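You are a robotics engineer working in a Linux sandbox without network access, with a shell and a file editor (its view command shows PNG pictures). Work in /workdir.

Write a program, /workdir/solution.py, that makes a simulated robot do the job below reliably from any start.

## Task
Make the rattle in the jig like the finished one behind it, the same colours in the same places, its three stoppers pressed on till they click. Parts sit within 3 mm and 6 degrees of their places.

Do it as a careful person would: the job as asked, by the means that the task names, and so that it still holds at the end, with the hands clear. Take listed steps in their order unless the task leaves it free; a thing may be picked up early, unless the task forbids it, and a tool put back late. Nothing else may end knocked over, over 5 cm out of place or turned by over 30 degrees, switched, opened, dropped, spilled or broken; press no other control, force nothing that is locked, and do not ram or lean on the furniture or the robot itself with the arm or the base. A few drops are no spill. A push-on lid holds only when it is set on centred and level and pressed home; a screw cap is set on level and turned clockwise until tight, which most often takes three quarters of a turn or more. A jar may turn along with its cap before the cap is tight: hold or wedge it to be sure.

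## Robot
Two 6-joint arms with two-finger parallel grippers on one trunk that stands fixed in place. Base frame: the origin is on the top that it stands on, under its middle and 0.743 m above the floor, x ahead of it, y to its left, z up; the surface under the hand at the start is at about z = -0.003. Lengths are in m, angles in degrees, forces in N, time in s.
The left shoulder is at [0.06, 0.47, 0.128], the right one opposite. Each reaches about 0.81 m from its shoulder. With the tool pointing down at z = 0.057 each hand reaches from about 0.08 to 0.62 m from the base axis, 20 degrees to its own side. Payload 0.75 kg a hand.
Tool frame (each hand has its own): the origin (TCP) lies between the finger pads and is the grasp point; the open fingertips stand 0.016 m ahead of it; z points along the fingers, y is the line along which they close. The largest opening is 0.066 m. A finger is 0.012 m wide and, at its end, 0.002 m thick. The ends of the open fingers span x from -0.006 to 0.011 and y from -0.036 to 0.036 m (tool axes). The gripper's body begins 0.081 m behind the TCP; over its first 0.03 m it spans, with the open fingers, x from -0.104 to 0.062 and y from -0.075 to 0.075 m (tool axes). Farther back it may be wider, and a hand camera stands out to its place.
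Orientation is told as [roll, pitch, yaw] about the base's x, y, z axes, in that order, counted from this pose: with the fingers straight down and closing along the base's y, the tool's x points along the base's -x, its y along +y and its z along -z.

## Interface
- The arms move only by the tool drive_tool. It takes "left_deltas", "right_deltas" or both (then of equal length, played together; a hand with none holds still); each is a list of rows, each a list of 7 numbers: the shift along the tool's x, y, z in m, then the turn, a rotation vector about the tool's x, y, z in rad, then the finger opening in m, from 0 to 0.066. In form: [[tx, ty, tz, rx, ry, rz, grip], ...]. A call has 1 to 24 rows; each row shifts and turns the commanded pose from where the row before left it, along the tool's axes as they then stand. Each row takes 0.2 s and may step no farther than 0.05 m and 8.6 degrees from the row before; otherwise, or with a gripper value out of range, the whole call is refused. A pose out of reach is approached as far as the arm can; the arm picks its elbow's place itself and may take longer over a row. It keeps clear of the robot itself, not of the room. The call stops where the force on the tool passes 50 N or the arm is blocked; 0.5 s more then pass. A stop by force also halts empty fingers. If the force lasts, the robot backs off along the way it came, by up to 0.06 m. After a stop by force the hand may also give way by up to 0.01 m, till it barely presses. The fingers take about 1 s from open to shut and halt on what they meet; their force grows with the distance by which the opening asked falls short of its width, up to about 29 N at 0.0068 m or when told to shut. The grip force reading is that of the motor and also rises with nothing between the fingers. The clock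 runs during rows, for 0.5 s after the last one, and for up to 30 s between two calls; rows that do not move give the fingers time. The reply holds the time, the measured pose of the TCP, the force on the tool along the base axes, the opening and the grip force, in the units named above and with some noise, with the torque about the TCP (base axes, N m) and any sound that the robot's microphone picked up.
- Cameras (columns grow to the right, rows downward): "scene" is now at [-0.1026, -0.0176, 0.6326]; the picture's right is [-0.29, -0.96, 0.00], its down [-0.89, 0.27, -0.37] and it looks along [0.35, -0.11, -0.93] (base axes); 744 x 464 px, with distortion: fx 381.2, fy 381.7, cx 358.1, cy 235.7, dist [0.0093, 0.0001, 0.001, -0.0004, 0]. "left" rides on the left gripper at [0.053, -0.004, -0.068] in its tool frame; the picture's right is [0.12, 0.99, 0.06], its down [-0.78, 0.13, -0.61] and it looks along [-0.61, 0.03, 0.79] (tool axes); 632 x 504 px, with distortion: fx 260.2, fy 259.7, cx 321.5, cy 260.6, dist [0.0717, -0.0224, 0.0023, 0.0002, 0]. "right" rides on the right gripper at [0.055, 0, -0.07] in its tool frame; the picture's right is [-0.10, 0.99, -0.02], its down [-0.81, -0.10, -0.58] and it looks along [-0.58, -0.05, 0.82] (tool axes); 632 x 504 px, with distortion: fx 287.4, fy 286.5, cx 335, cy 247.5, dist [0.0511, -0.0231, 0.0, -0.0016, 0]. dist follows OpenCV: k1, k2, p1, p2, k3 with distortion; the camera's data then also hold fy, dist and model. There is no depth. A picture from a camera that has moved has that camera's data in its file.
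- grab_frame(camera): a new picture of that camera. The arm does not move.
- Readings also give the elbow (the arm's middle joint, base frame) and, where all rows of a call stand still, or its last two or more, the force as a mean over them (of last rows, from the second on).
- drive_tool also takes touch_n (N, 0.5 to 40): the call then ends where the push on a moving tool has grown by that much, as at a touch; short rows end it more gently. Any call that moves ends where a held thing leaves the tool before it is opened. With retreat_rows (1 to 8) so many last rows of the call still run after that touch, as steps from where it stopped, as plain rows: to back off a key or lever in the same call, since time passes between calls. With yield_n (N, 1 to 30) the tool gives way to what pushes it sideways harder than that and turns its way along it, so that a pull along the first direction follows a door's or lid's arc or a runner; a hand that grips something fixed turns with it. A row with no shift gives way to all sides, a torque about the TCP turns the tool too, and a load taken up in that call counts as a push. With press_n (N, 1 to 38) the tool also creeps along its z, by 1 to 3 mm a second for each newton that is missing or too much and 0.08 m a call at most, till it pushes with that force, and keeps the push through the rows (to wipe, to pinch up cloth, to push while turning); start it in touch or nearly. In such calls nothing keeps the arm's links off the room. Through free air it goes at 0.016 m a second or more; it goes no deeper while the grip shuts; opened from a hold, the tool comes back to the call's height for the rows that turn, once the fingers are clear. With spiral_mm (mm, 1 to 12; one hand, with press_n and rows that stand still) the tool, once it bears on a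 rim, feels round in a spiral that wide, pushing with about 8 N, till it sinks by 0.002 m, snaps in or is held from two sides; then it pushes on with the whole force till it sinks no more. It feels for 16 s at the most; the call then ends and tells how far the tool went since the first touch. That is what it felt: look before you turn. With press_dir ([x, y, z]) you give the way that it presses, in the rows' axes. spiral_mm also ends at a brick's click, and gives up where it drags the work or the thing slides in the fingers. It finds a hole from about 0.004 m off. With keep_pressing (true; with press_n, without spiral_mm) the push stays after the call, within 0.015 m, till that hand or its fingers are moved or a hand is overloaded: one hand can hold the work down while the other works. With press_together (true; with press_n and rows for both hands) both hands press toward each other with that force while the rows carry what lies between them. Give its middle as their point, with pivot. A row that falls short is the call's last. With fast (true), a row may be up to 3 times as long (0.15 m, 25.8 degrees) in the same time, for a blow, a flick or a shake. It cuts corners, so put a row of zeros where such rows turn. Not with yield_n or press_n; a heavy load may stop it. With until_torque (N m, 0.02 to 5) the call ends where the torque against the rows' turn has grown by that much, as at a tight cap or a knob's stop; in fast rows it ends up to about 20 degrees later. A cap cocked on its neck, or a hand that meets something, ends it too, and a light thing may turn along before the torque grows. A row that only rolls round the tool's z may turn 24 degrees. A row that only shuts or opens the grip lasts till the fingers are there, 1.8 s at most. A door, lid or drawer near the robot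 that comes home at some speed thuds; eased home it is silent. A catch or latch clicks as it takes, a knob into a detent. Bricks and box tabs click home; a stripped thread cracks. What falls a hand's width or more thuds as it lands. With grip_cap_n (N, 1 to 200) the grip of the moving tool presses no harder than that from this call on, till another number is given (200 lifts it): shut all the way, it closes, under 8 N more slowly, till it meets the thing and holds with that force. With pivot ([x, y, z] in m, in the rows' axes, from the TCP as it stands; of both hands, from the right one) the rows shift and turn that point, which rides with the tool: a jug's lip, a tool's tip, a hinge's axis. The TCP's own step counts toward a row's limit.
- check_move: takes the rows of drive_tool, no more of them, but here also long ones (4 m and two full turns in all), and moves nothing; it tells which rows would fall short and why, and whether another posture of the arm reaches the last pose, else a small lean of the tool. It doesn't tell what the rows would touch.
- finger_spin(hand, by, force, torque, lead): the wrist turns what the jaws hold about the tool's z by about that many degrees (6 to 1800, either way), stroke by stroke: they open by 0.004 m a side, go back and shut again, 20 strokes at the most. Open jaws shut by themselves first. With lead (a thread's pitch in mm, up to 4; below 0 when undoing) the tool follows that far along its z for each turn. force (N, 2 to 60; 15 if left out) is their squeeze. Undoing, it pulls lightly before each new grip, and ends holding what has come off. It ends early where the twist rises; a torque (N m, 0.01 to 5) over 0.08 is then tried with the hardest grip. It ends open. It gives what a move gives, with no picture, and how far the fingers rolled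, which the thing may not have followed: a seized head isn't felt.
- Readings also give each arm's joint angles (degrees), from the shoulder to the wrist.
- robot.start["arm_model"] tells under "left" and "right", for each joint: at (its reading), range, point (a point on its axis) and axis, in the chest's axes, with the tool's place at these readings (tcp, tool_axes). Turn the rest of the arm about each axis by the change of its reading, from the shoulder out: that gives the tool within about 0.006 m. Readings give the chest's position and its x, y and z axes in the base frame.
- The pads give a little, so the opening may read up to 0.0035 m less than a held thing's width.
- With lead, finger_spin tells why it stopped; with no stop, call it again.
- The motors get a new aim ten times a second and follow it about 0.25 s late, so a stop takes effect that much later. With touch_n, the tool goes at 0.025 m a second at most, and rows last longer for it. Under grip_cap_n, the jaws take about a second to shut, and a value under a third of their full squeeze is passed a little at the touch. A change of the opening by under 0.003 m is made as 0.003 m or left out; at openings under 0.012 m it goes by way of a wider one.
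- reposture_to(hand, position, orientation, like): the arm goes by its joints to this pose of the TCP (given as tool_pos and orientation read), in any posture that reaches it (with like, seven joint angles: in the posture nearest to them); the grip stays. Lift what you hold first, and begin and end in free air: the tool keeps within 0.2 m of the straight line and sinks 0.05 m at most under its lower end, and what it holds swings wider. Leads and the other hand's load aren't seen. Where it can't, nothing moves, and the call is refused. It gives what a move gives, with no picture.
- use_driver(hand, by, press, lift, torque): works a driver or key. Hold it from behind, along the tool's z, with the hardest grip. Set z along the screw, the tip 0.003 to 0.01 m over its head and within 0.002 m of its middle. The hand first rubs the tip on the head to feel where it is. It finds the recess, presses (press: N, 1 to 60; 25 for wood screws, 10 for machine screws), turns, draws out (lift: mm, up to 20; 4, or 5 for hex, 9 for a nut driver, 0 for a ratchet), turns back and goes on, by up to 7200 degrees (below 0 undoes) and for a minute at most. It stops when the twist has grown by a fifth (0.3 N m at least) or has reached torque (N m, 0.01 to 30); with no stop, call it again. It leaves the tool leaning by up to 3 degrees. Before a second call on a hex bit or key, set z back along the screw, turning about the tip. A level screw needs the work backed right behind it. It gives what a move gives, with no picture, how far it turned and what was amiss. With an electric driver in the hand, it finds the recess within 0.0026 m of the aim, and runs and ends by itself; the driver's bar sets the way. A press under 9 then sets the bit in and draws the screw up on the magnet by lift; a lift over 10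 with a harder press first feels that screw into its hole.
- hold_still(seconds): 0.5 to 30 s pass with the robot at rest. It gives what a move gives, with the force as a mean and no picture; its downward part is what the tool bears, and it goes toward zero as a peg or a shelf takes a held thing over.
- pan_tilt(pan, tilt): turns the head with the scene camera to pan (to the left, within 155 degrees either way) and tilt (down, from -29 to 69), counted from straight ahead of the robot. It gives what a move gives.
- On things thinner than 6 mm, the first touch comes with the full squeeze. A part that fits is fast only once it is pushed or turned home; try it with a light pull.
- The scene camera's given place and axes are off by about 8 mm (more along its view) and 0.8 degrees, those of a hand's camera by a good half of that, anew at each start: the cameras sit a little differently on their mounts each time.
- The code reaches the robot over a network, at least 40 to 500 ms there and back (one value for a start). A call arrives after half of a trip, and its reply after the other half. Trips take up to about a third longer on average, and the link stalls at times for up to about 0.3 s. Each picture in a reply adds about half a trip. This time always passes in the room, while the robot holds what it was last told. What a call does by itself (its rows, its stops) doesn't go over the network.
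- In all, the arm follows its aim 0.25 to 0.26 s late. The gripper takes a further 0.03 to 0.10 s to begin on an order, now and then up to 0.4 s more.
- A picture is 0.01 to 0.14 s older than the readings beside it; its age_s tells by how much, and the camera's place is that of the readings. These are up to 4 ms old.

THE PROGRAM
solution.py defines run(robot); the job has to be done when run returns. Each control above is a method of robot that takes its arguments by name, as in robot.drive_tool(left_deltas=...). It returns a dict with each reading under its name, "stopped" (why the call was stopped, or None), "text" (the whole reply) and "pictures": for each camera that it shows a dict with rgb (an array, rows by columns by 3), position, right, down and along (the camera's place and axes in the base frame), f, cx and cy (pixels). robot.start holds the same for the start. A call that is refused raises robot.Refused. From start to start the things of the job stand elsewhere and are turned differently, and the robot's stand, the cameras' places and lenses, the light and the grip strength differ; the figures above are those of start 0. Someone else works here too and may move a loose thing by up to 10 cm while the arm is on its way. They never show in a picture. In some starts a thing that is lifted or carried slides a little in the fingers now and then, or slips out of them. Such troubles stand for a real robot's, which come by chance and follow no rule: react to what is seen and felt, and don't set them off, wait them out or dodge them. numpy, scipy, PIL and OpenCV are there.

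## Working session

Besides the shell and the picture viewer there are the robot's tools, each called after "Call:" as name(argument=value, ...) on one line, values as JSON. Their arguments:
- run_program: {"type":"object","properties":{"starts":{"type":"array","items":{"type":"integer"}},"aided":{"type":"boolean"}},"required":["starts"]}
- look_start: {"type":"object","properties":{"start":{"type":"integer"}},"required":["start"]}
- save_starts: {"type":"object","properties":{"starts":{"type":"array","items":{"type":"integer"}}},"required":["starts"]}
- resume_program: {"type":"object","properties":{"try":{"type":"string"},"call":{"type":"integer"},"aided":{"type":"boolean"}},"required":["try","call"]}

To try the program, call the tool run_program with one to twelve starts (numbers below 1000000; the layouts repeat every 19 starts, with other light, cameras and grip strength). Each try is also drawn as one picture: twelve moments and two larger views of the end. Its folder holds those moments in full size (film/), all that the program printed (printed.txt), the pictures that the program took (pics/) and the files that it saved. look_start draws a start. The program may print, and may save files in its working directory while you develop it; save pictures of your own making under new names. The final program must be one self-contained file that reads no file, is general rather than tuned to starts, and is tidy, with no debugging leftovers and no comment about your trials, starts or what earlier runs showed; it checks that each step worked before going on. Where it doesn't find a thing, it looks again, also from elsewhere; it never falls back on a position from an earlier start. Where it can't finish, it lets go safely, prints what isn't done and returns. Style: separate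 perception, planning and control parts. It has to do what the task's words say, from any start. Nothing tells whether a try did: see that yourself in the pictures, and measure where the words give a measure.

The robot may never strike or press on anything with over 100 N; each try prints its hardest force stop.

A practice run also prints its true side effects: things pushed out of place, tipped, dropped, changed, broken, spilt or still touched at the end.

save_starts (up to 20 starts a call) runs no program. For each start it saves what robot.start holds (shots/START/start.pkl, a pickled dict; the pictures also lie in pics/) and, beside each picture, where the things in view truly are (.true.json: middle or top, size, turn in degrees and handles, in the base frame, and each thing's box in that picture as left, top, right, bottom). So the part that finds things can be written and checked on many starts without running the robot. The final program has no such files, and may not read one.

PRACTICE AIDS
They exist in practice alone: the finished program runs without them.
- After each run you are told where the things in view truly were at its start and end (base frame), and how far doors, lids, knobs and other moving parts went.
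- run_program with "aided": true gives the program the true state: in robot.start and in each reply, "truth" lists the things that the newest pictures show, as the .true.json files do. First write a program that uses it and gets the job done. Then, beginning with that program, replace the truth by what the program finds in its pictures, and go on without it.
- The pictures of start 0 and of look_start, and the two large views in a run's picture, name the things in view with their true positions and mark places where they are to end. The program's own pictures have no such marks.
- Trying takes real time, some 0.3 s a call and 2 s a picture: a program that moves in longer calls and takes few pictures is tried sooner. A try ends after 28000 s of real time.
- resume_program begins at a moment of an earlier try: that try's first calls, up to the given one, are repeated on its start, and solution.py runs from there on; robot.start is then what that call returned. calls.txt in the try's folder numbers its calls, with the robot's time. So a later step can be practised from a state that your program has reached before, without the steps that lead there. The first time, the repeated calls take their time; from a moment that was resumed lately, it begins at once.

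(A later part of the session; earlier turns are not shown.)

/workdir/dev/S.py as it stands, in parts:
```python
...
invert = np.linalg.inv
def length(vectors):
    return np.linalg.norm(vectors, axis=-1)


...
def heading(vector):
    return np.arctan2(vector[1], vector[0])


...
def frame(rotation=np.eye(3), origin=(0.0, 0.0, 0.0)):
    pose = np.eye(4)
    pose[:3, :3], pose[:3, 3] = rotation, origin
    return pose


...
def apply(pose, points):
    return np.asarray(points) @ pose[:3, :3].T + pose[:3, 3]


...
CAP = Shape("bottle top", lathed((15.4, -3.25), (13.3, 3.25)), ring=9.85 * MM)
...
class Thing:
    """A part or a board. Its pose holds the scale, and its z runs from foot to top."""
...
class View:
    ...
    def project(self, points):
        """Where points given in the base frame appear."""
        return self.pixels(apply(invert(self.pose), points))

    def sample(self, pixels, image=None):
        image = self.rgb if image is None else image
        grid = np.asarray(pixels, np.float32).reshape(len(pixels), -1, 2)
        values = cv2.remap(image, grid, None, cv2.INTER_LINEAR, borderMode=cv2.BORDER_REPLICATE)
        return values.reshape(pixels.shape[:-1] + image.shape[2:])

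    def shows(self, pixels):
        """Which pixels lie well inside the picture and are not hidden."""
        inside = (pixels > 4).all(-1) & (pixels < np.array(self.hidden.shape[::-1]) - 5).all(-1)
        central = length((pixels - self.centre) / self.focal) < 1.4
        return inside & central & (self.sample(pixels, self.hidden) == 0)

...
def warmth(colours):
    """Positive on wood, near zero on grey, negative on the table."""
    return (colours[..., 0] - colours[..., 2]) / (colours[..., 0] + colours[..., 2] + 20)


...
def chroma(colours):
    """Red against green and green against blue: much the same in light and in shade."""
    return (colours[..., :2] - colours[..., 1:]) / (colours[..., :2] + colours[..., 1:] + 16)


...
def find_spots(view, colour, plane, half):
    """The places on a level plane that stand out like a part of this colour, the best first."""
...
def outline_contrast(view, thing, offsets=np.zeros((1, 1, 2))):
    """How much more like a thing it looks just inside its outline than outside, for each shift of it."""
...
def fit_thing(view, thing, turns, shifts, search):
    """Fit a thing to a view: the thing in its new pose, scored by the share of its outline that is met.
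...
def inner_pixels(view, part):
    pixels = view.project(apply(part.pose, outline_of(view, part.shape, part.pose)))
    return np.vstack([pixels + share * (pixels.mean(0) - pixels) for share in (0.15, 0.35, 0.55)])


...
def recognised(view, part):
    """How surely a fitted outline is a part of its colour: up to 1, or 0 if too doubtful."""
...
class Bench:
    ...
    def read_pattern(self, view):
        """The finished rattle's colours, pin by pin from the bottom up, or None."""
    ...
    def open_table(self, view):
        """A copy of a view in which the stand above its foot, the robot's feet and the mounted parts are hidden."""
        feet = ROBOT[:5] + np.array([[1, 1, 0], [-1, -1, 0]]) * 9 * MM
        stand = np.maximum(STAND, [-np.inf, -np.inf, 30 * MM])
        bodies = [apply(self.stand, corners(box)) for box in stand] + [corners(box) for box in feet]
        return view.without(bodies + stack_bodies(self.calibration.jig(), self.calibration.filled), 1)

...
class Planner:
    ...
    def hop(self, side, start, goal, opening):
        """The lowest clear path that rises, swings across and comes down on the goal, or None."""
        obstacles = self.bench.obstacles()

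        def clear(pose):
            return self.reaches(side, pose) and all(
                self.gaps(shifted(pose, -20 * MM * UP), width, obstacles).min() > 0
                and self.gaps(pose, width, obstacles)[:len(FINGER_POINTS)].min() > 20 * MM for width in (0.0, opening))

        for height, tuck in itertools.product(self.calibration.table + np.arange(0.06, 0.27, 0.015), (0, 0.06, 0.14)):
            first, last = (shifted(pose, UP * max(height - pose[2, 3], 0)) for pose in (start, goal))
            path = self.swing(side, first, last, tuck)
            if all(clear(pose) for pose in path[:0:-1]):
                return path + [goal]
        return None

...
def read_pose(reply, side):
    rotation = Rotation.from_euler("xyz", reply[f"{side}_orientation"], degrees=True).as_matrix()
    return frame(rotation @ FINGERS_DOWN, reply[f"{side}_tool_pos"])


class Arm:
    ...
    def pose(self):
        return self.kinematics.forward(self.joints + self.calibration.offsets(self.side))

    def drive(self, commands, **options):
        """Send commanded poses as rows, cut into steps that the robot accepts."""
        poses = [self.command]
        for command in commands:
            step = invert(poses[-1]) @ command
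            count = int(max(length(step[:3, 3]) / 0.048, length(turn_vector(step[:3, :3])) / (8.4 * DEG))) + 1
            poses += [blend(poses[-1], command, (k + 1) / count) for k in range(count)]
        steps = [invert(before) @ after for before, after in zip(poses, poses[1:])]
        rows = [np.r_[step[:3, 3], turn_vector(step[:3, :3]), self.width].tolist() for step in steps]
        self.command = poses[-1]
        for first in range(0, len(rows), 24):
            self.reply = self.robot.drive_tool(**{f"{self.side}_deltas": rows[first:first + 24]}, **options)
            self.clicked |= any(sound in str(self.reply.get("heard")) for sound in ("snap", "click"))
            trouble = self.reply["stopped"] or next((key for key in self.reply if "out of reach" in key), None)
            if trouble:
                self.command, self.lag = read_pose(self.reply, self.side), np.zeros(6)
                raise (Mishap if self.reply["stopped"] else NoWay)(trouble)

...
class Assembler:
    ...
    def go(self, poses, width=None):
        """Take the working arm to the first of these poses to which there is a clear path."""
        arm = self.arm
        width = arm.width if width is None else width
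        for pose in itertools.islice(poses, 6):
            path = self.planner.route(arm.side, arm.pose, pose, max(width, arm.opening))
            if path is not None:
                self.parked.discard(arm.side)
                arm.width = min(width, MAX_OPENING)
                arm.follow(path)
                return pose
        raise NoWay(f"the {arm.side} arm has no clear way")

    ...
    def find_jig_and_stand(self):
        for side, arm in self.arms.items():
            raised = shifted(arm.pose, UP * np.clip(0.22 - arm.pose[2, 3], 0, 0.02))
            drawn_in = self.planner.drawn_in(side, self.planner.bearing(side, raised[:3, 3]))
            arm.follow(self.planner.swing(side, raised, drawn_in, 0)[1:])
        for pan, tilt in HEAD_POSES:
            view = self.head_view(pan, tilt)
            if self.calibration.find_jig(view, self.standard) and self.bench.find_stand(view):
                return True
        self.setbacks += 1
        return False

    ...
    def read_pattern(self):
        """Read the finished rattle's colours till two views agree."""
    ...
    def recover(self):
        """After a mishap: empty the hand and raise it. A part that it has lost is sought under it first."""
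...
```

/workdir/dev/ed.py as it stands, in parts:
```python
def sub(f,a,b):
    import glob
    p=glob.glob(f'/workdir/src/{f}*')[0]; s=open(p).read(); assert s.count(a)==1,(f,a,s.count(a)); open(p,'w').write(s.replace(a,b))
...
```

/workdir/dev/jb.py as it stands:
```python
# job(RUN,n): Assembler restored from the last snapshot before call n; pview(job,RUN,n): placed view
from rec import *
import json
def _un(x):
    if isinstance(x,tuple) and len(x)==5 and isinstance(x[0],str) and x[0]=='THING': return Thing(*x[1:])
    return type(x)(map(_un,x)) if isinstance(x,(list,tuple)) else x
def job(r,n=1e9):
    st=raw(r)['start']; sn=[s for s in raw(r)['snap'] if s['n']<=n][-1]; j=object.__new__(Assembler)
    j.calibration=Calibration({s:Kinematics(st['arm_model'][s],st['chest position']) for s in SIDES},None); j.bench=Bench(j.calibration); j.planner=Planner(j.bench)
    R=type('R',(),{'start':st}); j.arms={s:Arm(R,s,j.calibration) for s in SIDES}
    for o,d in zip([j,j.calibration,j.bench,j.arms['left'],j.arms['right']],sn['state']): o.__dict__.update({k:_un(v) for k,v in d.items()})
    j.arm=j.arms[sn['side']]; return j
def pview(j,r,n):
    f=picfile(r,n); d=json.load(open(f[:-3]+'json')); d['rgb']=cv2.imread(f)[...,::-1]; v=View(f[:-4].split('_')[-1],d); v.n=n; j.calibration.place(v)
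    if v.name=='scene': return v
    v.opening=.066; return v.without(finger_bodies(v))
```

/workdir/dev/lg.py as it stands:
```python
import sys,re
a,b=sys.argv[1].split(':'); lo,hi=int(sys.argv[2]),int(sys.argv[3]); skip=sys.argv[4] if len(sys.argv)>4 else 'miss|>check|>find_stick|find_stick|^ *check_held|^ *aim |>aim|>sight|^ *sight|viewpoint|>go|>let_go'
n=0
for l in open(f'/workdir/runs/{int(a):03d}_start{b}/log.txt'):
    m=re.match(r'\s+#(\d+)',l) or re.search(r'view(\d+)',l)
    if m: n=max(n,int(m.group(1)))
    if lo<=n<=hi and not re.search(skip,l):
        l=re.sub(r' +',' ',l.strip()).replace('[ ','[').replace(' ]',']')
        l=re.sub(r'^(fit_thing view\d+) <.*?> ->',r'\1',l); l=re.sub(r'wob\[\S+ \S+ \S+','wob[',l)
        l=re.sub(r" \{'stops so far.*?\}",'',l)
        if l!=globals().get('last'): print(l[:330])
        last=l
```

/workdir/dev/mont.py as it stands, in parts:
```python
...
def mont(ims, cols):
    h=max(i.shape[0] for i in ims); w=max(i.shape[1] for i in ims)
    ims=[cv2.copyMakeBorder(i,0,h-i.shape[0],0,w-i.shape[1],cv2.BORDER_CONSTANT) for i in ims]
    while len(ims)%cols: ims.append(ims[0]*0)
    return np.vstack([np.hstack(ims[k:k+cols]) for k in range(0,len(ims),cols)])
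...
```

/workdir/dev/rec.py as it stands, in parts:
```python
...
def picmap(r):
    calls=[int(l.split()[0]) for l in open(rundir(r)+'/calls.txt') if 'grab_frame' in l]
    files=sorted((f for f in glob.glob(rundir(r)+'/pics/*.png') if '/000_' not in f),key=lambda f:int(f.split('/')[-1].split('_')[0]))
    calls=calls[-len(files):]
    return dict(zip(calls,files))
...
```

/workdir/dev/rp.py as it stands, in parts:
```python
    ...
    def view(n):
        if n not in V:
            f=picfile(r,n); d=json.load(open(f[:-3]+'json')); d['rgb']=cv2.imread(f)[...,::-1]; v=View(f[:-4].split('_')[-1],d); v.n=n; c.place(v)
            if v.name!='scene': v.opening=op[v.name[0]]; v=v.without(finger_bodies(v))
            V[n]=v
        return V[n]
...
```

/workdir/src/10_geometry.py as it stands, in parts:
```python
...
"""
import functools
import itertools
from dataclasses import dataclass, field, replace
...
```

```bash
cd /workdir && cp -r src /tmp/src_037 && cat dev/ed.py && sed -n 1,32p src/10_geometry.py && cd dev && python3 - <<'E'
from ed import *
sub('10','import functools\n','import contextlib\nimport functools\n')
sub('50','''    def drive(self, commands, **options):''','''    def anchor(self):
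        """Make the present pose the commanded one, so that it is known where the rows count from."""
        position, orientation, joints = (self.reply[f"{self.side}_{name}"]
                                         for name in ("tool_pos", "orientation", "joint angles"))
        with contextlib.suppress(self.robot.Refused):
            reply = self.robot.reposture_to(hand=self.side, position=position, orientation=orientation, like=joints)
            self.command, self.lag, self.reply = read_pose(self.reply, self.side), np.zeros(6), reply

    def drive(self, commands, **options):''')
sub('60','''        for side, arm in self.arms.items():
            raised''','''        for side, arm in self.arms.items():
            arm.anchor()
            raised''')
sub('40','''swings across and comes down on the goal''','''swings across, pauses and comes down on the goal''')
sub('40','''return path + [goal]''','''return path + [last, last, goal]''')
sub('60','''        """Take the working arm to the first of these poses to which there is a clear path."""''','''        """Take the working arm to one of the first of these poses to which there is a clear path."""''')
sub('60','''        for pose in itertools.islice(poses, 6):
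''','''        for pose in itertools.compress(poses, (rank < 4 or rank % 7 == 0 for rank in range(60))):
''')
E
python3 lg.py 37:229 135 160 | cut -c1-170 | grep -v "^#" | grep -i -E "yellow|inspect|survey|find" | head -40
```

```text
def sub(f,a,b):
    import glob
    p=glob.glob(f'/workdir/src/{f}*')[0]; s=open(p).read(); assert s.count(a)==1,(f,a,s.count(a)); open(p,'w').write(s.replace(a,b))
def between(f,a,b,new):
    """replace from the start of a up to the start of b (None: end of file)"""
    import glob
    p=glob.glob(f'/workdir/src/{f}*')[0]; s=open(p).read(); assert s.count(a)==1,(f,a,s.count(a)); i=s.index(a); j=len(s) if b is None else s.index(b,i+1); open(p,'w').write(s[:i]+new+s[j:])
"""Assemble the rattle in the jig like the finished one behind it.

The head camera finds the jig and the loose parts. Each hand camera is calibrated against its
own fingers and against the jig, and reads the colours off the finished rattle. The parts are
then threaded layer by layer under the hand camera, and the stoppers are pressed till they click.
A bottle top that one arm cannot both fetch and thread changes hands on the rattle's handle.

Lengths are in metres and angles in radians. Poses are 4 x 4 matrices.
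"""
import functools
import itertools
from dataclasses import dataclass, field, replace

import cv2
import numpy as np
from scipy.linalg import block_diag
from scipy.ndimage import shift as shift_image, uniform_filter1d
from scipy.spatial.transform import Rotation

# ======================================================================================
# Geometry
# ======================================================================================

MM = 1e-3
DEG = np.pi / 180
UP = np.array([0.0, 0.0, 1.0])
SIDES = ("left", "right")
FINGERS_DOWN = np.diag([-1.0, 1.0, -1.0])
invert = np.linalg.inv


def length(vectors):
>mount yellow 2
>find yellow
>inspect [216.4 254.8 19.4]
inspect -> [] 3.6s
>inspect [208. -18. 9.5]
inspect -> [] 2.8s
>inspect [192. -164. 9.5]
inspect -> [] 3.0s
>survey 0 60
find_boards view153 -> True 0.6s
survey -> True 1.5s
>inspect [218. 258. 7.8]
locate_part view155 yellow [226. 254. 7.8] -> <yellow [218.9 255.1 20.2] ax[0.3 0.1 57.3] q0.70> 46/64 sw-0.11 0.1s
fit_thing view157 <yellow [218. 254.9 20.3] ax[0.5 0.2 57.3] q0.61> 59/96 sw-0.11 0.0s
locate_part view157 yellow [222. 262. 7.8] -> <yellow [217.9 255.1 13.9] ax[0.2 0.4 -57.3] q0.81> 56/64 sw0.17 0.1s
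fit_thing view155 <yellow [218.6 255. 15.] ax[0.3 -0.2 -57.3] q0.91> 58/64 sw0.25 0.0s
inspect -> [<yellow [218.6 255. 15.] ax[0.3 -0.2 -57.3] q2.83>] 3.1s
find -> <yellow [218.6 255. 15.] ax[0.3 -0.2 -57.3] q4.00> 14.0s
>pick <yellow [218.6 255. 15.] ax[0.3 -0.2 -57.3] q4.00>
>approach <yellow [218.6 255. 15.] ax[0.3 -0.2 -57.3] q4.00>
fit_thing view160 <yellow [217.8 254.8 18.3] ax[0.3 -0.5 -57.3] q0.77> 49/64 sw0.57 0.0s
fit_thing view160 <yellow [217.9 254.7 18.3] ax[0.4 -0.6 -57.3] q0.78> 50/64 sw0.61 0.0s
```

```bash
cd /workdir/dev && cat > cr.py <<'E'
# crops around a base-frame point or pixel: RUN:START:view@x,y,z(mm) or @u,v ; -> v.png
from jb import *
import sys
ims=[]
for a in sys.argv[1:]:
    a,p=a.split('@'); r,n=a.rsplit(':',1); m=picmap(r); n=min(m,key=lambda k:abs(k-int(n)-.1)); p=np.array(eval(p),float)
    im=cv2.imread(m[n])
    if len(p)==3: p=pview(job(r,max(n,60)),r,n).project(p/1e3)
    c=cv2.resize(cv2.getRectSubPix(im,(130,130),tuple(map(float,p))),None,fx=3,fy=3,interpolation=cv2.INTER_CUBIC)
    cv2.putText(c,f'{r} {n}',(5,20),0,.6,(255,0,255),2); ims.append(c)
cv2.imwrite('v.png',mont(ims,min(4,len(ims))))
E
python3 lg.py 37:219 185 197 | cut -c1-170 | tail -8;python3 lg.py 37:219 296 307 | cut -c1-170 | tail -14;  python3 lg.py 37:203 200 330 | grep -A1 -E ">inspect|>find" | cut -c1-100 | head -50
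```

```text
fit_thing view195 <yellow [345.9 132.3 48.7] ax[-1.6 0.8 57.3] q0.63> 48/76 sw-0.19 0.0s
fit_thing view195 <yellow [345.9 132.3 48.7] ax[-1.6 0.7 57.3] q0.62> 47/76 sw-0.22 0.0s
!! check_held Mishap('the part does not sit in the fingers')
>recover
#196 t368 l n4 [339.9 139.3 88.6] [2.3, -3.2, 179.6] F [-0.1, 1.7, -8.3] w22.5>29.7/9.9
>set_down
>lay
#197 t374 l n24 [215. 265.3 214.] [-4.6, 0.4, -57.6] F [-4.6, 6.5, -4.3] w22.5>29.7/9.5
held <white [2. 0.1 9.6] ax[-1.9 -0.1 -57.3] q0.53>
learn_from_jig view303 None -> [344.5 29.6 0.4]y-270t[-0.1 -0.2] 366/468 wob[ -0. 0.3 -0.2 0.8 0. 0.1] tab0.6 s0.959 0.1s
aim-pose [6.8 -0.3 -17.]
#304 t565 l n2 [342. 15.5 88.9] [0.3, -5.3, 179.3] F [-11.7, 19.0, -2.5] w9.5>15.4/19.7
#305 t566 l n1 [341.5 15.8 83.3] [0.5, -5.7, 179.3] F [4.2, -6.4, 4.3] w9.5>15.4/19.9
fit_thing view306 <white [345.6 8.7 72.1] ax[-3.1 -0.5 57.2] q0.10> 3/29 sw1.25 0.0s
fit_thing view306 <white [344.1 9.3 72.] ax[0.1 -1.4 57.3] q0.40> 12/27 sw0.77 0.0s
fit_thing view306 <shaded white [344.4 9.1 72.2] ax[-0.8 -0.8 57.3] q0.50> 15/27 sw0.14 0.0s
fit_thing view306 <shaded white [344.8 9. 72.4] ax[-1.5 -0.2 57.3] q0.50> 15/27 sw0.36 0.0s
!! check_held Mishap('the part does not sit in the fingers')
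>recover
#307 t568 l n4 [342.6 15.8 109.1] [0.6, -5.7, 179.0] F [-1.1, 0.4, -7.8] w9.5>15.4/19.9
>set_down
>lay
>find white
>inspect [460. -632. 13.6]
#221 t346 r n23 [478.1 -619.1 67.9] [-2.2, 3.0, -20.6] F [2.0, 0.5, 4.9] w66.0>66.1/0.1
--
>inspect [184. 482. 13.6]
#225 t353 r n11 [251.8 -485.9 239.8] [-4.6, 0.0, -0.9] F [10.1, -1.0, 3.8] w66.0>66.1/0.0
--
>inspect [464. -632. 11.7]
#233 t369 r n11 [488.4 -621.1 63.4] [-4.8, 1.1, -54.5] F [-10.3, 3.8, 0.4] w66.0>66.1/0.1
--
>inspect [272. 74. 11.7]
#237 t376 r n11 [253.9 -486.8 238.3] [-4.2, 0.1, -0.8] F [8.4, -1.5, 2.3] w66.0>66.1/0.0
--
>inspect [186. 484. 11.7]
#242 t391 l n21 [230. 475.5 89.] [-8.3, 3.6, -83.4] F [11.6, -2.6, -1.6] w66.0>66.1/0.2
--
>inspect [312.4 369.6 3.2]
#246 t400 l n7 [340.3 391. 75.5] [3.6, 2.6, -26.4] F [-9.3, 3.6, -0.2] w66.0>66.1/0.1
--
>inspect [450. -638. 11.6]
#253 t415 r n10 [464.3 -597. 69.5] [-1.4, 4.8, 14.3] F [-12.6, 5.3, 0.5] w66.0>66.1/0.0
--
>inspect [102. -670. 11.6]
#257 t424 r n20 [103. -690.9 69.9] [-4.6, 0.1, -109.9] F [3.7, -11.2, -2.5] w66.0>66.1/0.1
--
>inspect [272. 70. 11.6]
#261 t433 r n24 [250.1 -498.3 233.5] [-3.2, 0.2, -5.6] F [3.0, -0.4, -5.9] w66.0>66.1/0.1
--
>inspect [268. 80. 11.6]
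#270 t457 l n21 [271. 46.5 77.3] [-0.8, 5.6, -136.3] F [2.0, -3.0, 5.0] w66.0>66.1/0.1
--
>inspect [394. 274. 11.6]
#274 t466 l n21 [409.7 291.3 90.4] [3.2, -6.4, -36.1] F [-11.3, 5.4, -0.8] w66.0>66.1/0.0
--
>inspect [325.1 249.1 4.4]
#278 t474 l n11 [338.7 279.2 77.4] [3.5, -1.4, 5.0] F [-11.5, 7.1, -1.7] w66.0>66.1/0.0
--
>inspect [180. 496. 11.6]
#282 t485 l n18 [230.5 522.6 81.] [-8.2, 15.8, -28.7] F [12.1, 1.4, -3.1] w66.0>66.1/0.0
--
>inspect [474. -634. 11.6]
#289 t498 r n10 [468.4 -586.1 71.5] [1.5, 4.7, 51.2] F [-13.0, 3.8, 0.2] w66.0>66.1/0.0
--
>inspect [272. 76. 11.6]
#293 t505 r n12 [255.1 -486. 239.1] [-4.0, 0.3, -0.6] F [9.6, -1.8, 3.9] w66.0>66.1/0.1
--
>inspect [398. 270. 11.6]
#298 t519 l n17 [416.7 288.6 93.6] [3.3, -6.5, -36.1] F [12.4, -8.4, 0.6] w66.0>66.1/0.1
--
>inspect [184. 484. 11.6]
```

```bash
cd /workdir/dev && cat > t73.py <<'E'
from jb import *
import sys
r=sys.argv[1]; p=np.array(eval(sys.argv[2]))/1e3; j=job(r); out=[]
for n in picmap(r):
    if n<int(sys.argv[3]): continue
    v=pview(j,r,n)
    if v.shows(v.project(p[None]))[0] and apply(invert(v.pose),p)[2]>0 and (length(v.pose[:3,3]-p)<.25): out.append((n,round(length(v.pose[:3,3]-p),2)))
print(out)
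E
python3 t73.py 37:203 285,-323,10 40; python3 t73.py 37:219 447,241,8 450
```

```text
[(316, np.float64(0.2)), (318, np.float64(0.2)), (320, np.float64(0.14)), (322, np.float64(0.14)), (326, np.float64(0.25)), (330, np.float64(0.22))]
[(454, np.float64(0.11)), (461, np.float64(0.14)), (463, np.float64(0.14)), (465, np.float64(0.14)), (467, np.float64(0.14)), (469, np.float64(0.14)), (471, np.float64(0.14)), (545, np.float64(0.24)), (547, np.float64(0.22)), (553, np.float64(0.19)), (555, np.float64(0.19)), (573, np.float64(0.2)), (575, np.float64(0.23)), (615, np.float64(0.21))]
```

```bash
cd /workdir/dev && python3 cr.py 37:203:316@285,-323,10 37:203:318@285,-323,10 37:203:320@285,-323,10 37:203:322@285,-323,10 37:219:195@346,132,49 37:219:240@346,132,49 37:219:306@344,9,72 37:219:446@344,9,72 37:219:461@447,241,8 37:219:463@447,241,8 37:229:155@218,255,20 37:229:157@218,255,20 37:229:160@218,255,20 37:229:138@218,255,20 37:238:462@344,-33,27 37:238:452@342,-35,25
```

```text
(no output)
```

View /workdir/dev/v.png

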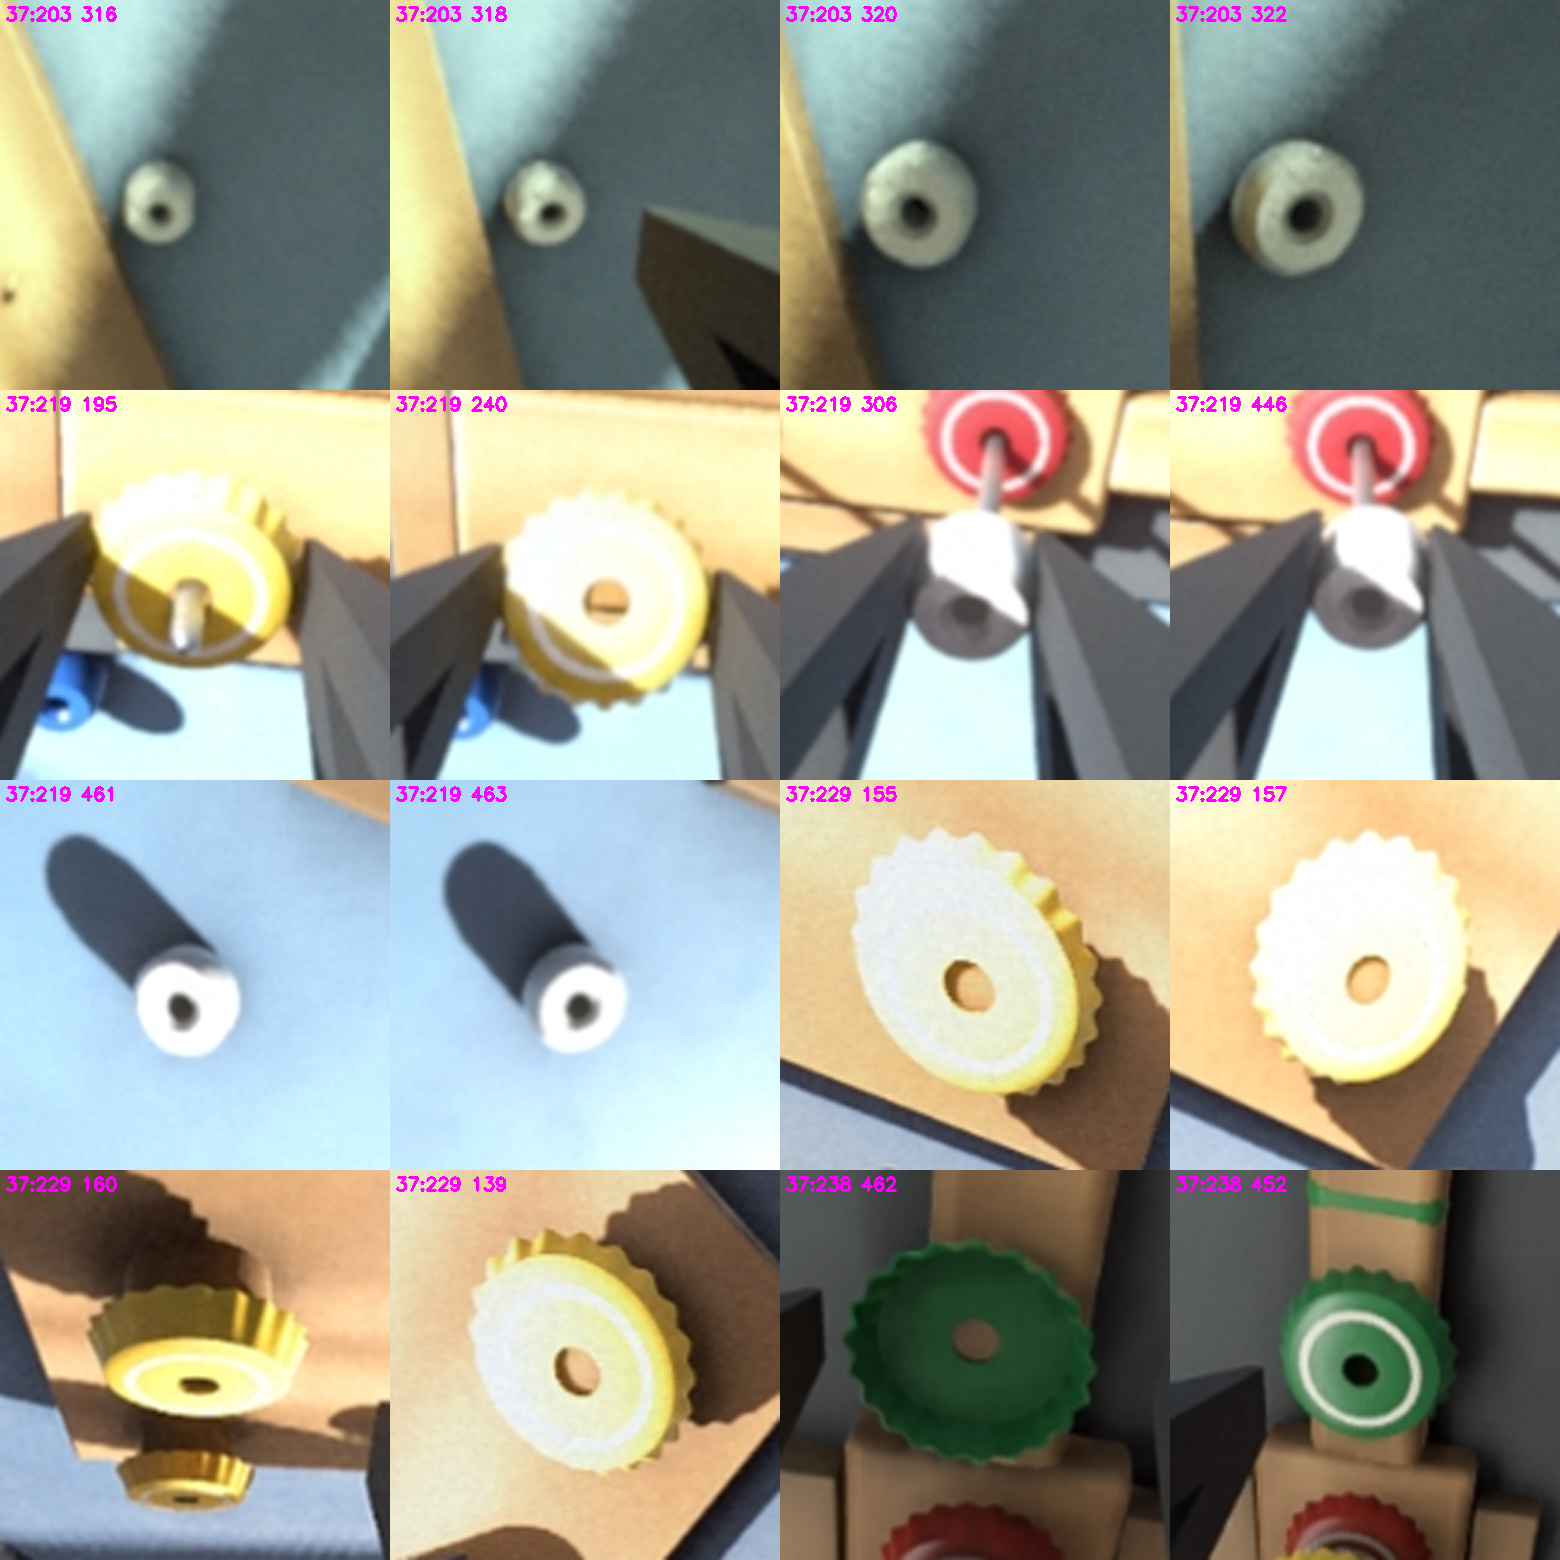

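```bash
cd /workdir/dev && python3 lg.py 37:203 315 324 | cut -c1-170 | grep -v "^#" | grep -E "white|inspect" | cut -c1-260; python3 lg.py 37:219 459 472 | grep -v "^#" | grep -E "white|inspect" | cut -c1-200; cat bm.py
```

```text
locate_part view318 white [291.9 -319.2 11.6] -> <white [294.1 -319.7 7.4] ax[-0.2 -0.1 57.3] q0.82> 56/64 sw0.32 0.1s
fit_thing view316 <white [294.2 -320. 7.8] ax[-0.2 0.2 57.3] q1.00> 64/64 sw0.57 0.0s
inspect -> [<white [294.2 -320. 7.8] ax[-0.2 0.2 57.3] q2.88> <orange [357.2 -228.3 19.1] ax[-1.1 0.8 57.3] q2.77>] 2.7s
>inspect [294.2 -320. 7.8]
inspect -> [] 3.1s
>inspect [160.7 -245. 11.6] 0.18
inspect -> [] 1.9s
>inspect [450.1 240.5 8.3]
inspect -> [] 2.3s
>inspect [450.1 240.5 8.3]
inspect -> [] 2.3s
# benchmark of close-up detection: python3 bm.py RUN,RUN [miss|false] [colour]
from rec import *
import sys,re,collections,S,time
from multiprocessing import Pool
L=pickle.load(open('layouts.pkl','rb'))
def cases(r):
    lay=L[int(r.split(':')[1])%19]; st=[t for t in lay if 'stick' in t['name']][0]; bb=[t for t in lay if t['name']=='bead board'][0]
    state=[e for e in raw(r)['rec'] if e['name']=='learn_from_jig'][-1]['pre']['state']; x,y,z,yaw,s=state[30:35]
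    T=frame(turn(z=yaw),[x,y,z])@invert(frame(turn(z=st['yaw']*DEG),[*st['centre'][:2],bb['centre'][2]-.009*s]))
    parts=[[('orange' if t['name']=='stopper' else t['name'].split()[0]),apply(T,t['centre']),1e9] for t in lay]; parts=[p for p in parts if p[0] in PART_COLOURS]
    n=0; cur=None
    for l in open(rundir(r)+'/log.txt'):
        m=re.match(r'\s+#(\d+)',l)
        if m: n=int(m.group(1))
        m=re.search(r'>pick\s+<(\w+) \[(.*?)\]',l)
        if m: cur=np.array(m.group(2).split(),float)/1e3
        if '>check_held' in l and cur is not None:
            for p in parts:
                if length(p[1]-cur)<.02: p[2]=min(p[2],n)
    V={}
    for e in raw(r)['rec']:
        if e['name']=='locate_part': V.setdefault(e['args'][0]['n'],e['args'][0])
    return s,frame(turn(z=yaw),[x,y,z]),parts,V
def one(r):
    s,G,parts,V=cases(r); out=[]
    for n,d in list(V.items())[::STEP]:
        v=mkview(r,d); ray=v.pose[:3,:3]@[0,-.45,1]; point=v.pose[:3,3]+ray*(G[2,3]+.014-v.pose[2,3])/ray[2]
        live=[p for p in parts if p[2]>n]; found=[]
        for c in [k for k in LOOKS if k.split()[-1] in COLS]:
            for score,spot in find_spots(v,c,frame(origin=point),(.15,.15))[:4]:
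                if score>=getattr(S,'FAINTEST',.12):
                    t=locate_part(v,c,spot,s,False)
                    if t: t.look=c; t.colour=c.split()[-1]; found.append(t)
        for c,p,_ in live:
            if c in COLS and length(p-point)<.09 and v.shows(v.project(p+circle(SHAPES[c].radius+.005))).all():
                ok=[t for t in found if t.colour==c and length(v.project(t.centre)-v.project(p))<18]
                out.append((r,c,'hit' if ok else 'miss',crop(v,ok[0] if ok else Thing(c,frame(np.eye(3)*s,p)),f'{r}#{n} {c}',130,2.2,dots=bool(ok))))
        for t in found:
            if t.score<.88 and not any(c==t.colour and length(v.project(t.centre)-v.project(p))<22 for c,p,_ in live): out.append((r,t.colour,'false',crop(v,t,f'{r}#{n}\n{t.look} {t.score:.2f}',130,2.2)))
    return out
if __name__=='__main__':
    COLS=sys.argv[3].split(',') if len(sys.argv)>3 else PART_COLOURS; STEP=1
    runs=sum(([a] if ':' in a else [f"{a}:{d.split('start')[1]}" for d in sorted(glob.glob(f'../runs/{int(a):03d}_*'))] for a in sys.argv[1].split(',')),[])
    with Pool(2) as p: out=sum(p.map(one,runs,1),[])
    C=collections.Counter((c,k) for _,c,k,_ in out); print(*[f"{c} {C[c,'hit']}/{C[c,'miss']}/{C[c,'false']}" for c in COLS],sep=' | ')
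    ims=[o[3] for o in sorted(out,key=lambda o:(o[2],o[1])) if o[2] in sys.argv[2]]
    if ims: cv2.imwrite('v.png',mont(ims[::len(ims)//72+1],12))
```

```bash
cd /workdir/dev && cat > why.py <<'E'
# why.py RUN:START:view@x,y,z@look ... : what the detector makes of a place
from jb import *
import sys
for a in sys.argv[1:]:
    a,p,look=a.split('@'); r,n=a.rsplit(':',1); n=int(n); p=np.array(eval(p),float)/1e3; j=job(r,max(n,60)); v=j.bench.open_table(pview(j,r,n))
    sp=find_spots(v,look,frame(origin=[*p[:2],j.calibration.table+.014]),(.15,.15))
    k=min(range(len(sp)),key=lambda k:length(sp[k][1]-p)) if sp else None
    t=fit_thing(v,Thing(look,frame(np.eye(3)*j.calibration.scale,p)),np.radians(1.5),.01,.007)
    c=v.sample(inner_pixels(v,t))
    print(a,look,'rank',k,sp and (round(sp[k][0],2),round(length(sp[k][1]-p)*1e3)),'top',[round(float(s[0]),2) for s in sp[:5]],'fit',round(t.score,2),'contrast',outline_contrast(v,t)[0].round(2),'hue',np.median(warmth(c)).round(2),'rec',round(float(recognised(v,t)),2), np.median(c,0).round())
E
python3 why.py 37:203:320@294,-320,8@white 37:203:322@294,-320,8@white 37:203:316@294,-320,8@white 37:219:461@450,241,8@white 37:219:463@450,241,8@white  37:229:155@218,255,20@yellow 37:229:157@218,255,20@yellow 37:229:139@218,255,20@yellow 37:229:141@218,255,20@yellow
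```

```text
37:203:320 white rank 6 (np.float32(0.12), 40) top [0.26, 0.26, 0.17, 0.16, 0.15] fit 0.95 contrast 0.45 hue 0.05 rec 0.94 [138. 143. 123.]
37:203:322 white rank 7 (np.float32(0.11), 4) top [0.33, 0.19, 0.17, 0.17, 0.15] fit 0.95 contrast 0.35 hue 0.05 rec 0.87 [148. 156. 134.]
37:203:316 white rank 4 (np.float32(0.14), 4) top [0.22, 0.19, 0.17, 0.16, 0.14] fit 1.0 contrast 0.42 hue 0.04 rec 0.95 [154. 162. 141.]
37:219:461 white rank 1 (np.float32(0.09), 7) top [0.13, 0.09] fit 0.75 contrast 0.28 hue 0.0 rec 0.69 [254. 254. 254.]
37:219:463 white rank 0 (np.float32(0.13), 59) top [0.13] fit 0.78 contrast 0.28 hue 0.0 rec 0.71 [254. 254. 254.]
37:229:155 yellow rank 0 (np.float32(0.27), 15) top [0.27, 0.19, 0.1] fit 0.68 contrast 0.37 hue 0.03 rec 0.0 [235. 239. 224.]
37:229:157 yellow rank 1 (np.float32(0.21), 15) top [0.24, 0.21, 0.08] fit 0.61 contrast 0.34 hue 0.02 rec 0.0 [254. 255. 245.]
37:229:139 yellow rank 0 (np.float32(0.4), 12) top [0.4, 0.12, 0.1, 0.09] fit 0.67 contrast 0.39 hue 0.05 rec 0.7 [235. 239. 211.]
37:229:141 yellow rank 4 (np.float32(0.15), 15) top [0.4, 0.32, 0.24, 0.2, 0.15] fit 0.64 contrast 0.28 hue 0.02 rec 0.0 [254. 254. 246.]
```

```bash
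cd /workdir/dev
cat > t74.py <<'E'
from jb import *
import S,re,sys
np.set_printoptions(linewidth=200,suppress=True,precision=2)
rows=[]
def nc(shape,colours,stopper):
    if shape is CAP:
        t=chroma(colours); rows.append(round(np.degrees(heading(length(t)@t))))
    else:
        c=np.percentile(colours,40,0); b=np.median(stopper,0).max(); rows.append((round(float(-chroma(c).sum()),2),round(float(c.min()/b),2),round(float((c[2]-c[0])/b),2)))
    return 'x'
S.name_colour=nc
for d in sorted(glob.glob('../runs/03[027]_*')+glob.glob('../runs/025_*')):
    r=d.split('/')[-1].replace('_start',':'); j=job(r,45); 
    for n in re.findall(r'read_pattern\s+view(\d+) -> \[',open(d+'/log.txt').read())[:1]:
        rows.clear(); j.bench.read_pattern(pview(j,r,int(n))); print(r,n,*rows)
E
python3 t74.py
```

```text
025:105 37 -8 (-0.09, 0.55, -0.12) 73 133 (-0.07, 0.13, -0.03) -10 71 (0.41, 0.17, 0.26) 134
025:106 33 10 (-0.1, 0.56, -0.13) 79 136 (-0.05, 0.12, -0.02) 6 77 (0.36, 0.18, 0.24) 137Traceback (most recent call last):
  File "/workdir/dev/t74.py", line 13, in <module>
    r=d.split('/')[-1].replace('_start',':'); j=job(r,45);
                                                ~~~^^^^^^
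  File "/workdir/dev/jb.py", line 8, in job
    st=raw(r)['start']; sn=[s for s in raw(r)['snap'] if s['n']<=n][-1]; j=object.__new__(Assembler)
                           ~~~~~~~~~~~~~~~~~~~~~~~~~~~~~~~~~~~~~~~~^^^^
IndexError: list index out of range
```

```bash
cd /workdir/dev && sed -i "s/sn=\[s for s in raw(r)\['snap'\] if s\['n'\]<=n\]\[-1\]/sn=(raw(r)['snap'][:1]+[s for s in raw(r)['snap'] if s['n']<=n])[-1]/" jb.py && sed -i 's/job(r,45)/job(r,0)/' t74.py && python3 t74.py
```

```text
025:105 37 -8 (-0.09, 0.55, -0.12) 73 133 (-0.07, 0.13, -0.03) -10 71 (0.41, 0.17, 0.26) 134
025:106 33 10 (-0.1, 0.56, -0.13) 79 136 (-0.05, 0.12, -0.02) 6 77 (0.36, 0.18, 0.24) 137
025:114 40 0 (0.0, 0.75, 0.01) 84 148 (-0.0, 0.13, -0.0) -2 81 (0.46, 0.18, 0.34) 151
025:118 34 -1 (-0.03, 0.69, -0.05) 82 144 (0.0, 0.14, 0.0) -2 79 (0.47, 0.17, 0.33) 147
025:120 33 -7 (-0.08, 0.59, -0.11) 70 138 (-0.05, 0.11, -0.02) -9 69 (0.42, 0.18, 0.31) 139
025:31 32 -11 (-0.03, 0.55, -0.04) 80 138 (-0.05, 0.13, -0.02) -12 79 (0.38, 0.18, 0.27) 139
025:36 36 5 (-0.05, 0.61, -0.07) 81 142 (0.03, 0.15, 0.01) 3 80 (0.44, 0.18, 0.33) 143
025:4 32 1 (0.01, 0.99, 0.02) 85 144 (-0.03, 0.22, -0.02) 2 78 (0.48, 0.21, 0.41) 144
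030:38 32 12 (-0.0, 0.76, -0.01) 86 151 (-0.0, 0.16, -0.0) 12 84 (0.46, 0.2, 0.38) 152
030:40 32 -1 (-0.08, 0.58, -0.11) 79 139 (-0.06, 0.13, -0.02) -3 77 (0.46, 0.19, 0.34) 140
030:41 32 -3 (-0.02, 0.67, -0.02) 78 148 (0.02, 0.17, 0.01) -4 76 (0.4, 0.21, 0.32) 147
030:45 34 14 (-0.06, 0.58, -0.08) 81 143 (-0.04, 0.13, -0.02) 12 79 (0.37, 0.22, 0.3) 144
030:46 32 7 (-0.02, 0.69, -0.03) 83 149 (0.01, 0.17, 0.01) 5 81 (0.46, 0.22, 0.4) 150
030:51 34 8 (-0.0, 0.75, -0.0) 85 145 (0.03, 0.16, 0.01) 7 84 (0.43, 0.19, 0.34) 146
030:52 32 -10 (0.0, 0.68, 0.0) 74 148 (0.03, 0.14, 0.01) -11 73 (0.41, 0.19, 0.29) 147
030:54 44 15 (-0.08, 0.61, -0.11) 82 143 (-0.03, 0.17, -0.01) 14 80 (0.39, 0.22, 0.31) 145
032:58 32 9 (-0.04, 0.57, -0.06) 82 147 (-0.03, 0.11, -0.01) 5 81 (0.47, 0.17, 0.35) 148
032:63 32 7 (-0.05, 0.71, -0.07) 83 142 (-0.03, 0.19, -0.01) 6 81 (0.4, 0.22, 0.32) 144
032:66 38 24 (-0.03, 0.72, -0.04) 87 152 (-0.06, 0.13, -0.02) 22 86 (0.47, 0.21, 0.4) 152
032:67 34 -2 (-0.05, 0.63, -0.07) 78 143 (-0.02, 0.14, -0.01) -3 77 (0.42, 0.19, 0.32) 144
032:69 32 1 (-0.02, 0.69, -0.03) 83 144 (-0.03, 0.13, -0.01) -1 79 (0.44, 0.2, 0.33) 145
032:72 32 -7 (-0.03, 0.64, -0.05) 77 142 (0.02, 0.14, 0.01) -8 75 (0.46, 0.17, 0.33) 142
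032:74 32 1 (-0.06, 0.75, -0.1) 73 142 (0.01, 0.13, 0.0) 1 71 (0.39, 0.2, 0.31) 145
032:75 32 10 (-0.11, 0.63, -0.16) 78 135 (-0.11, 0.14, -0.04) 10 76 (0.36, 0.21, 0.26) 135
037:203 35 4 (-0.07, 0.69, -0.12) 83 138 (0.01, 0.14, 0.0) 5 81 (0.34, 0.18, 0.25) 138
037:219 34 -2 (-0.04, 0.55, -0.05) 78 143 (-0.03, 0.12, -0.01) -1 76 (0.39, 0.2, 0.3) 146
037:220 32 -5 (-0.03, 0.64, -0.05) 75 146 (0.0, 0.15, 0.0) -6 70 (0.41, 0.19, 0.3) 147
037:226 32 2 (-0.04, 0.71, -0.07) 80 141 (0.01, 0.15, 0.0) 0 78 (0.4, 0.19, 0.29) 142
037:229 32 6 (-0.08, 0.58, -0.11) 79 138 (-0.0, 0.13, 0.0) 4 77 (0.37, 0.16, 0.23) 139
037:233 32 7 (-0.05, 0.65, -0.07) 79 144 (0.02, 0.13, 0.01) 5 76 (0.46, 0.18, 0.36) 144
037:238 32 11 (-0.05, 0.65, -0.07) 81 144 (0.0, 0.13, 0.0) 8 81 (0.45, 0.2, 0.38) 146
037:239 32 18 (-0.07, 0.69, -0.12) 81 140 (-0.15, 0.12, -0.06) 15 82 (0.25, 0.25, 0.21) 139
```

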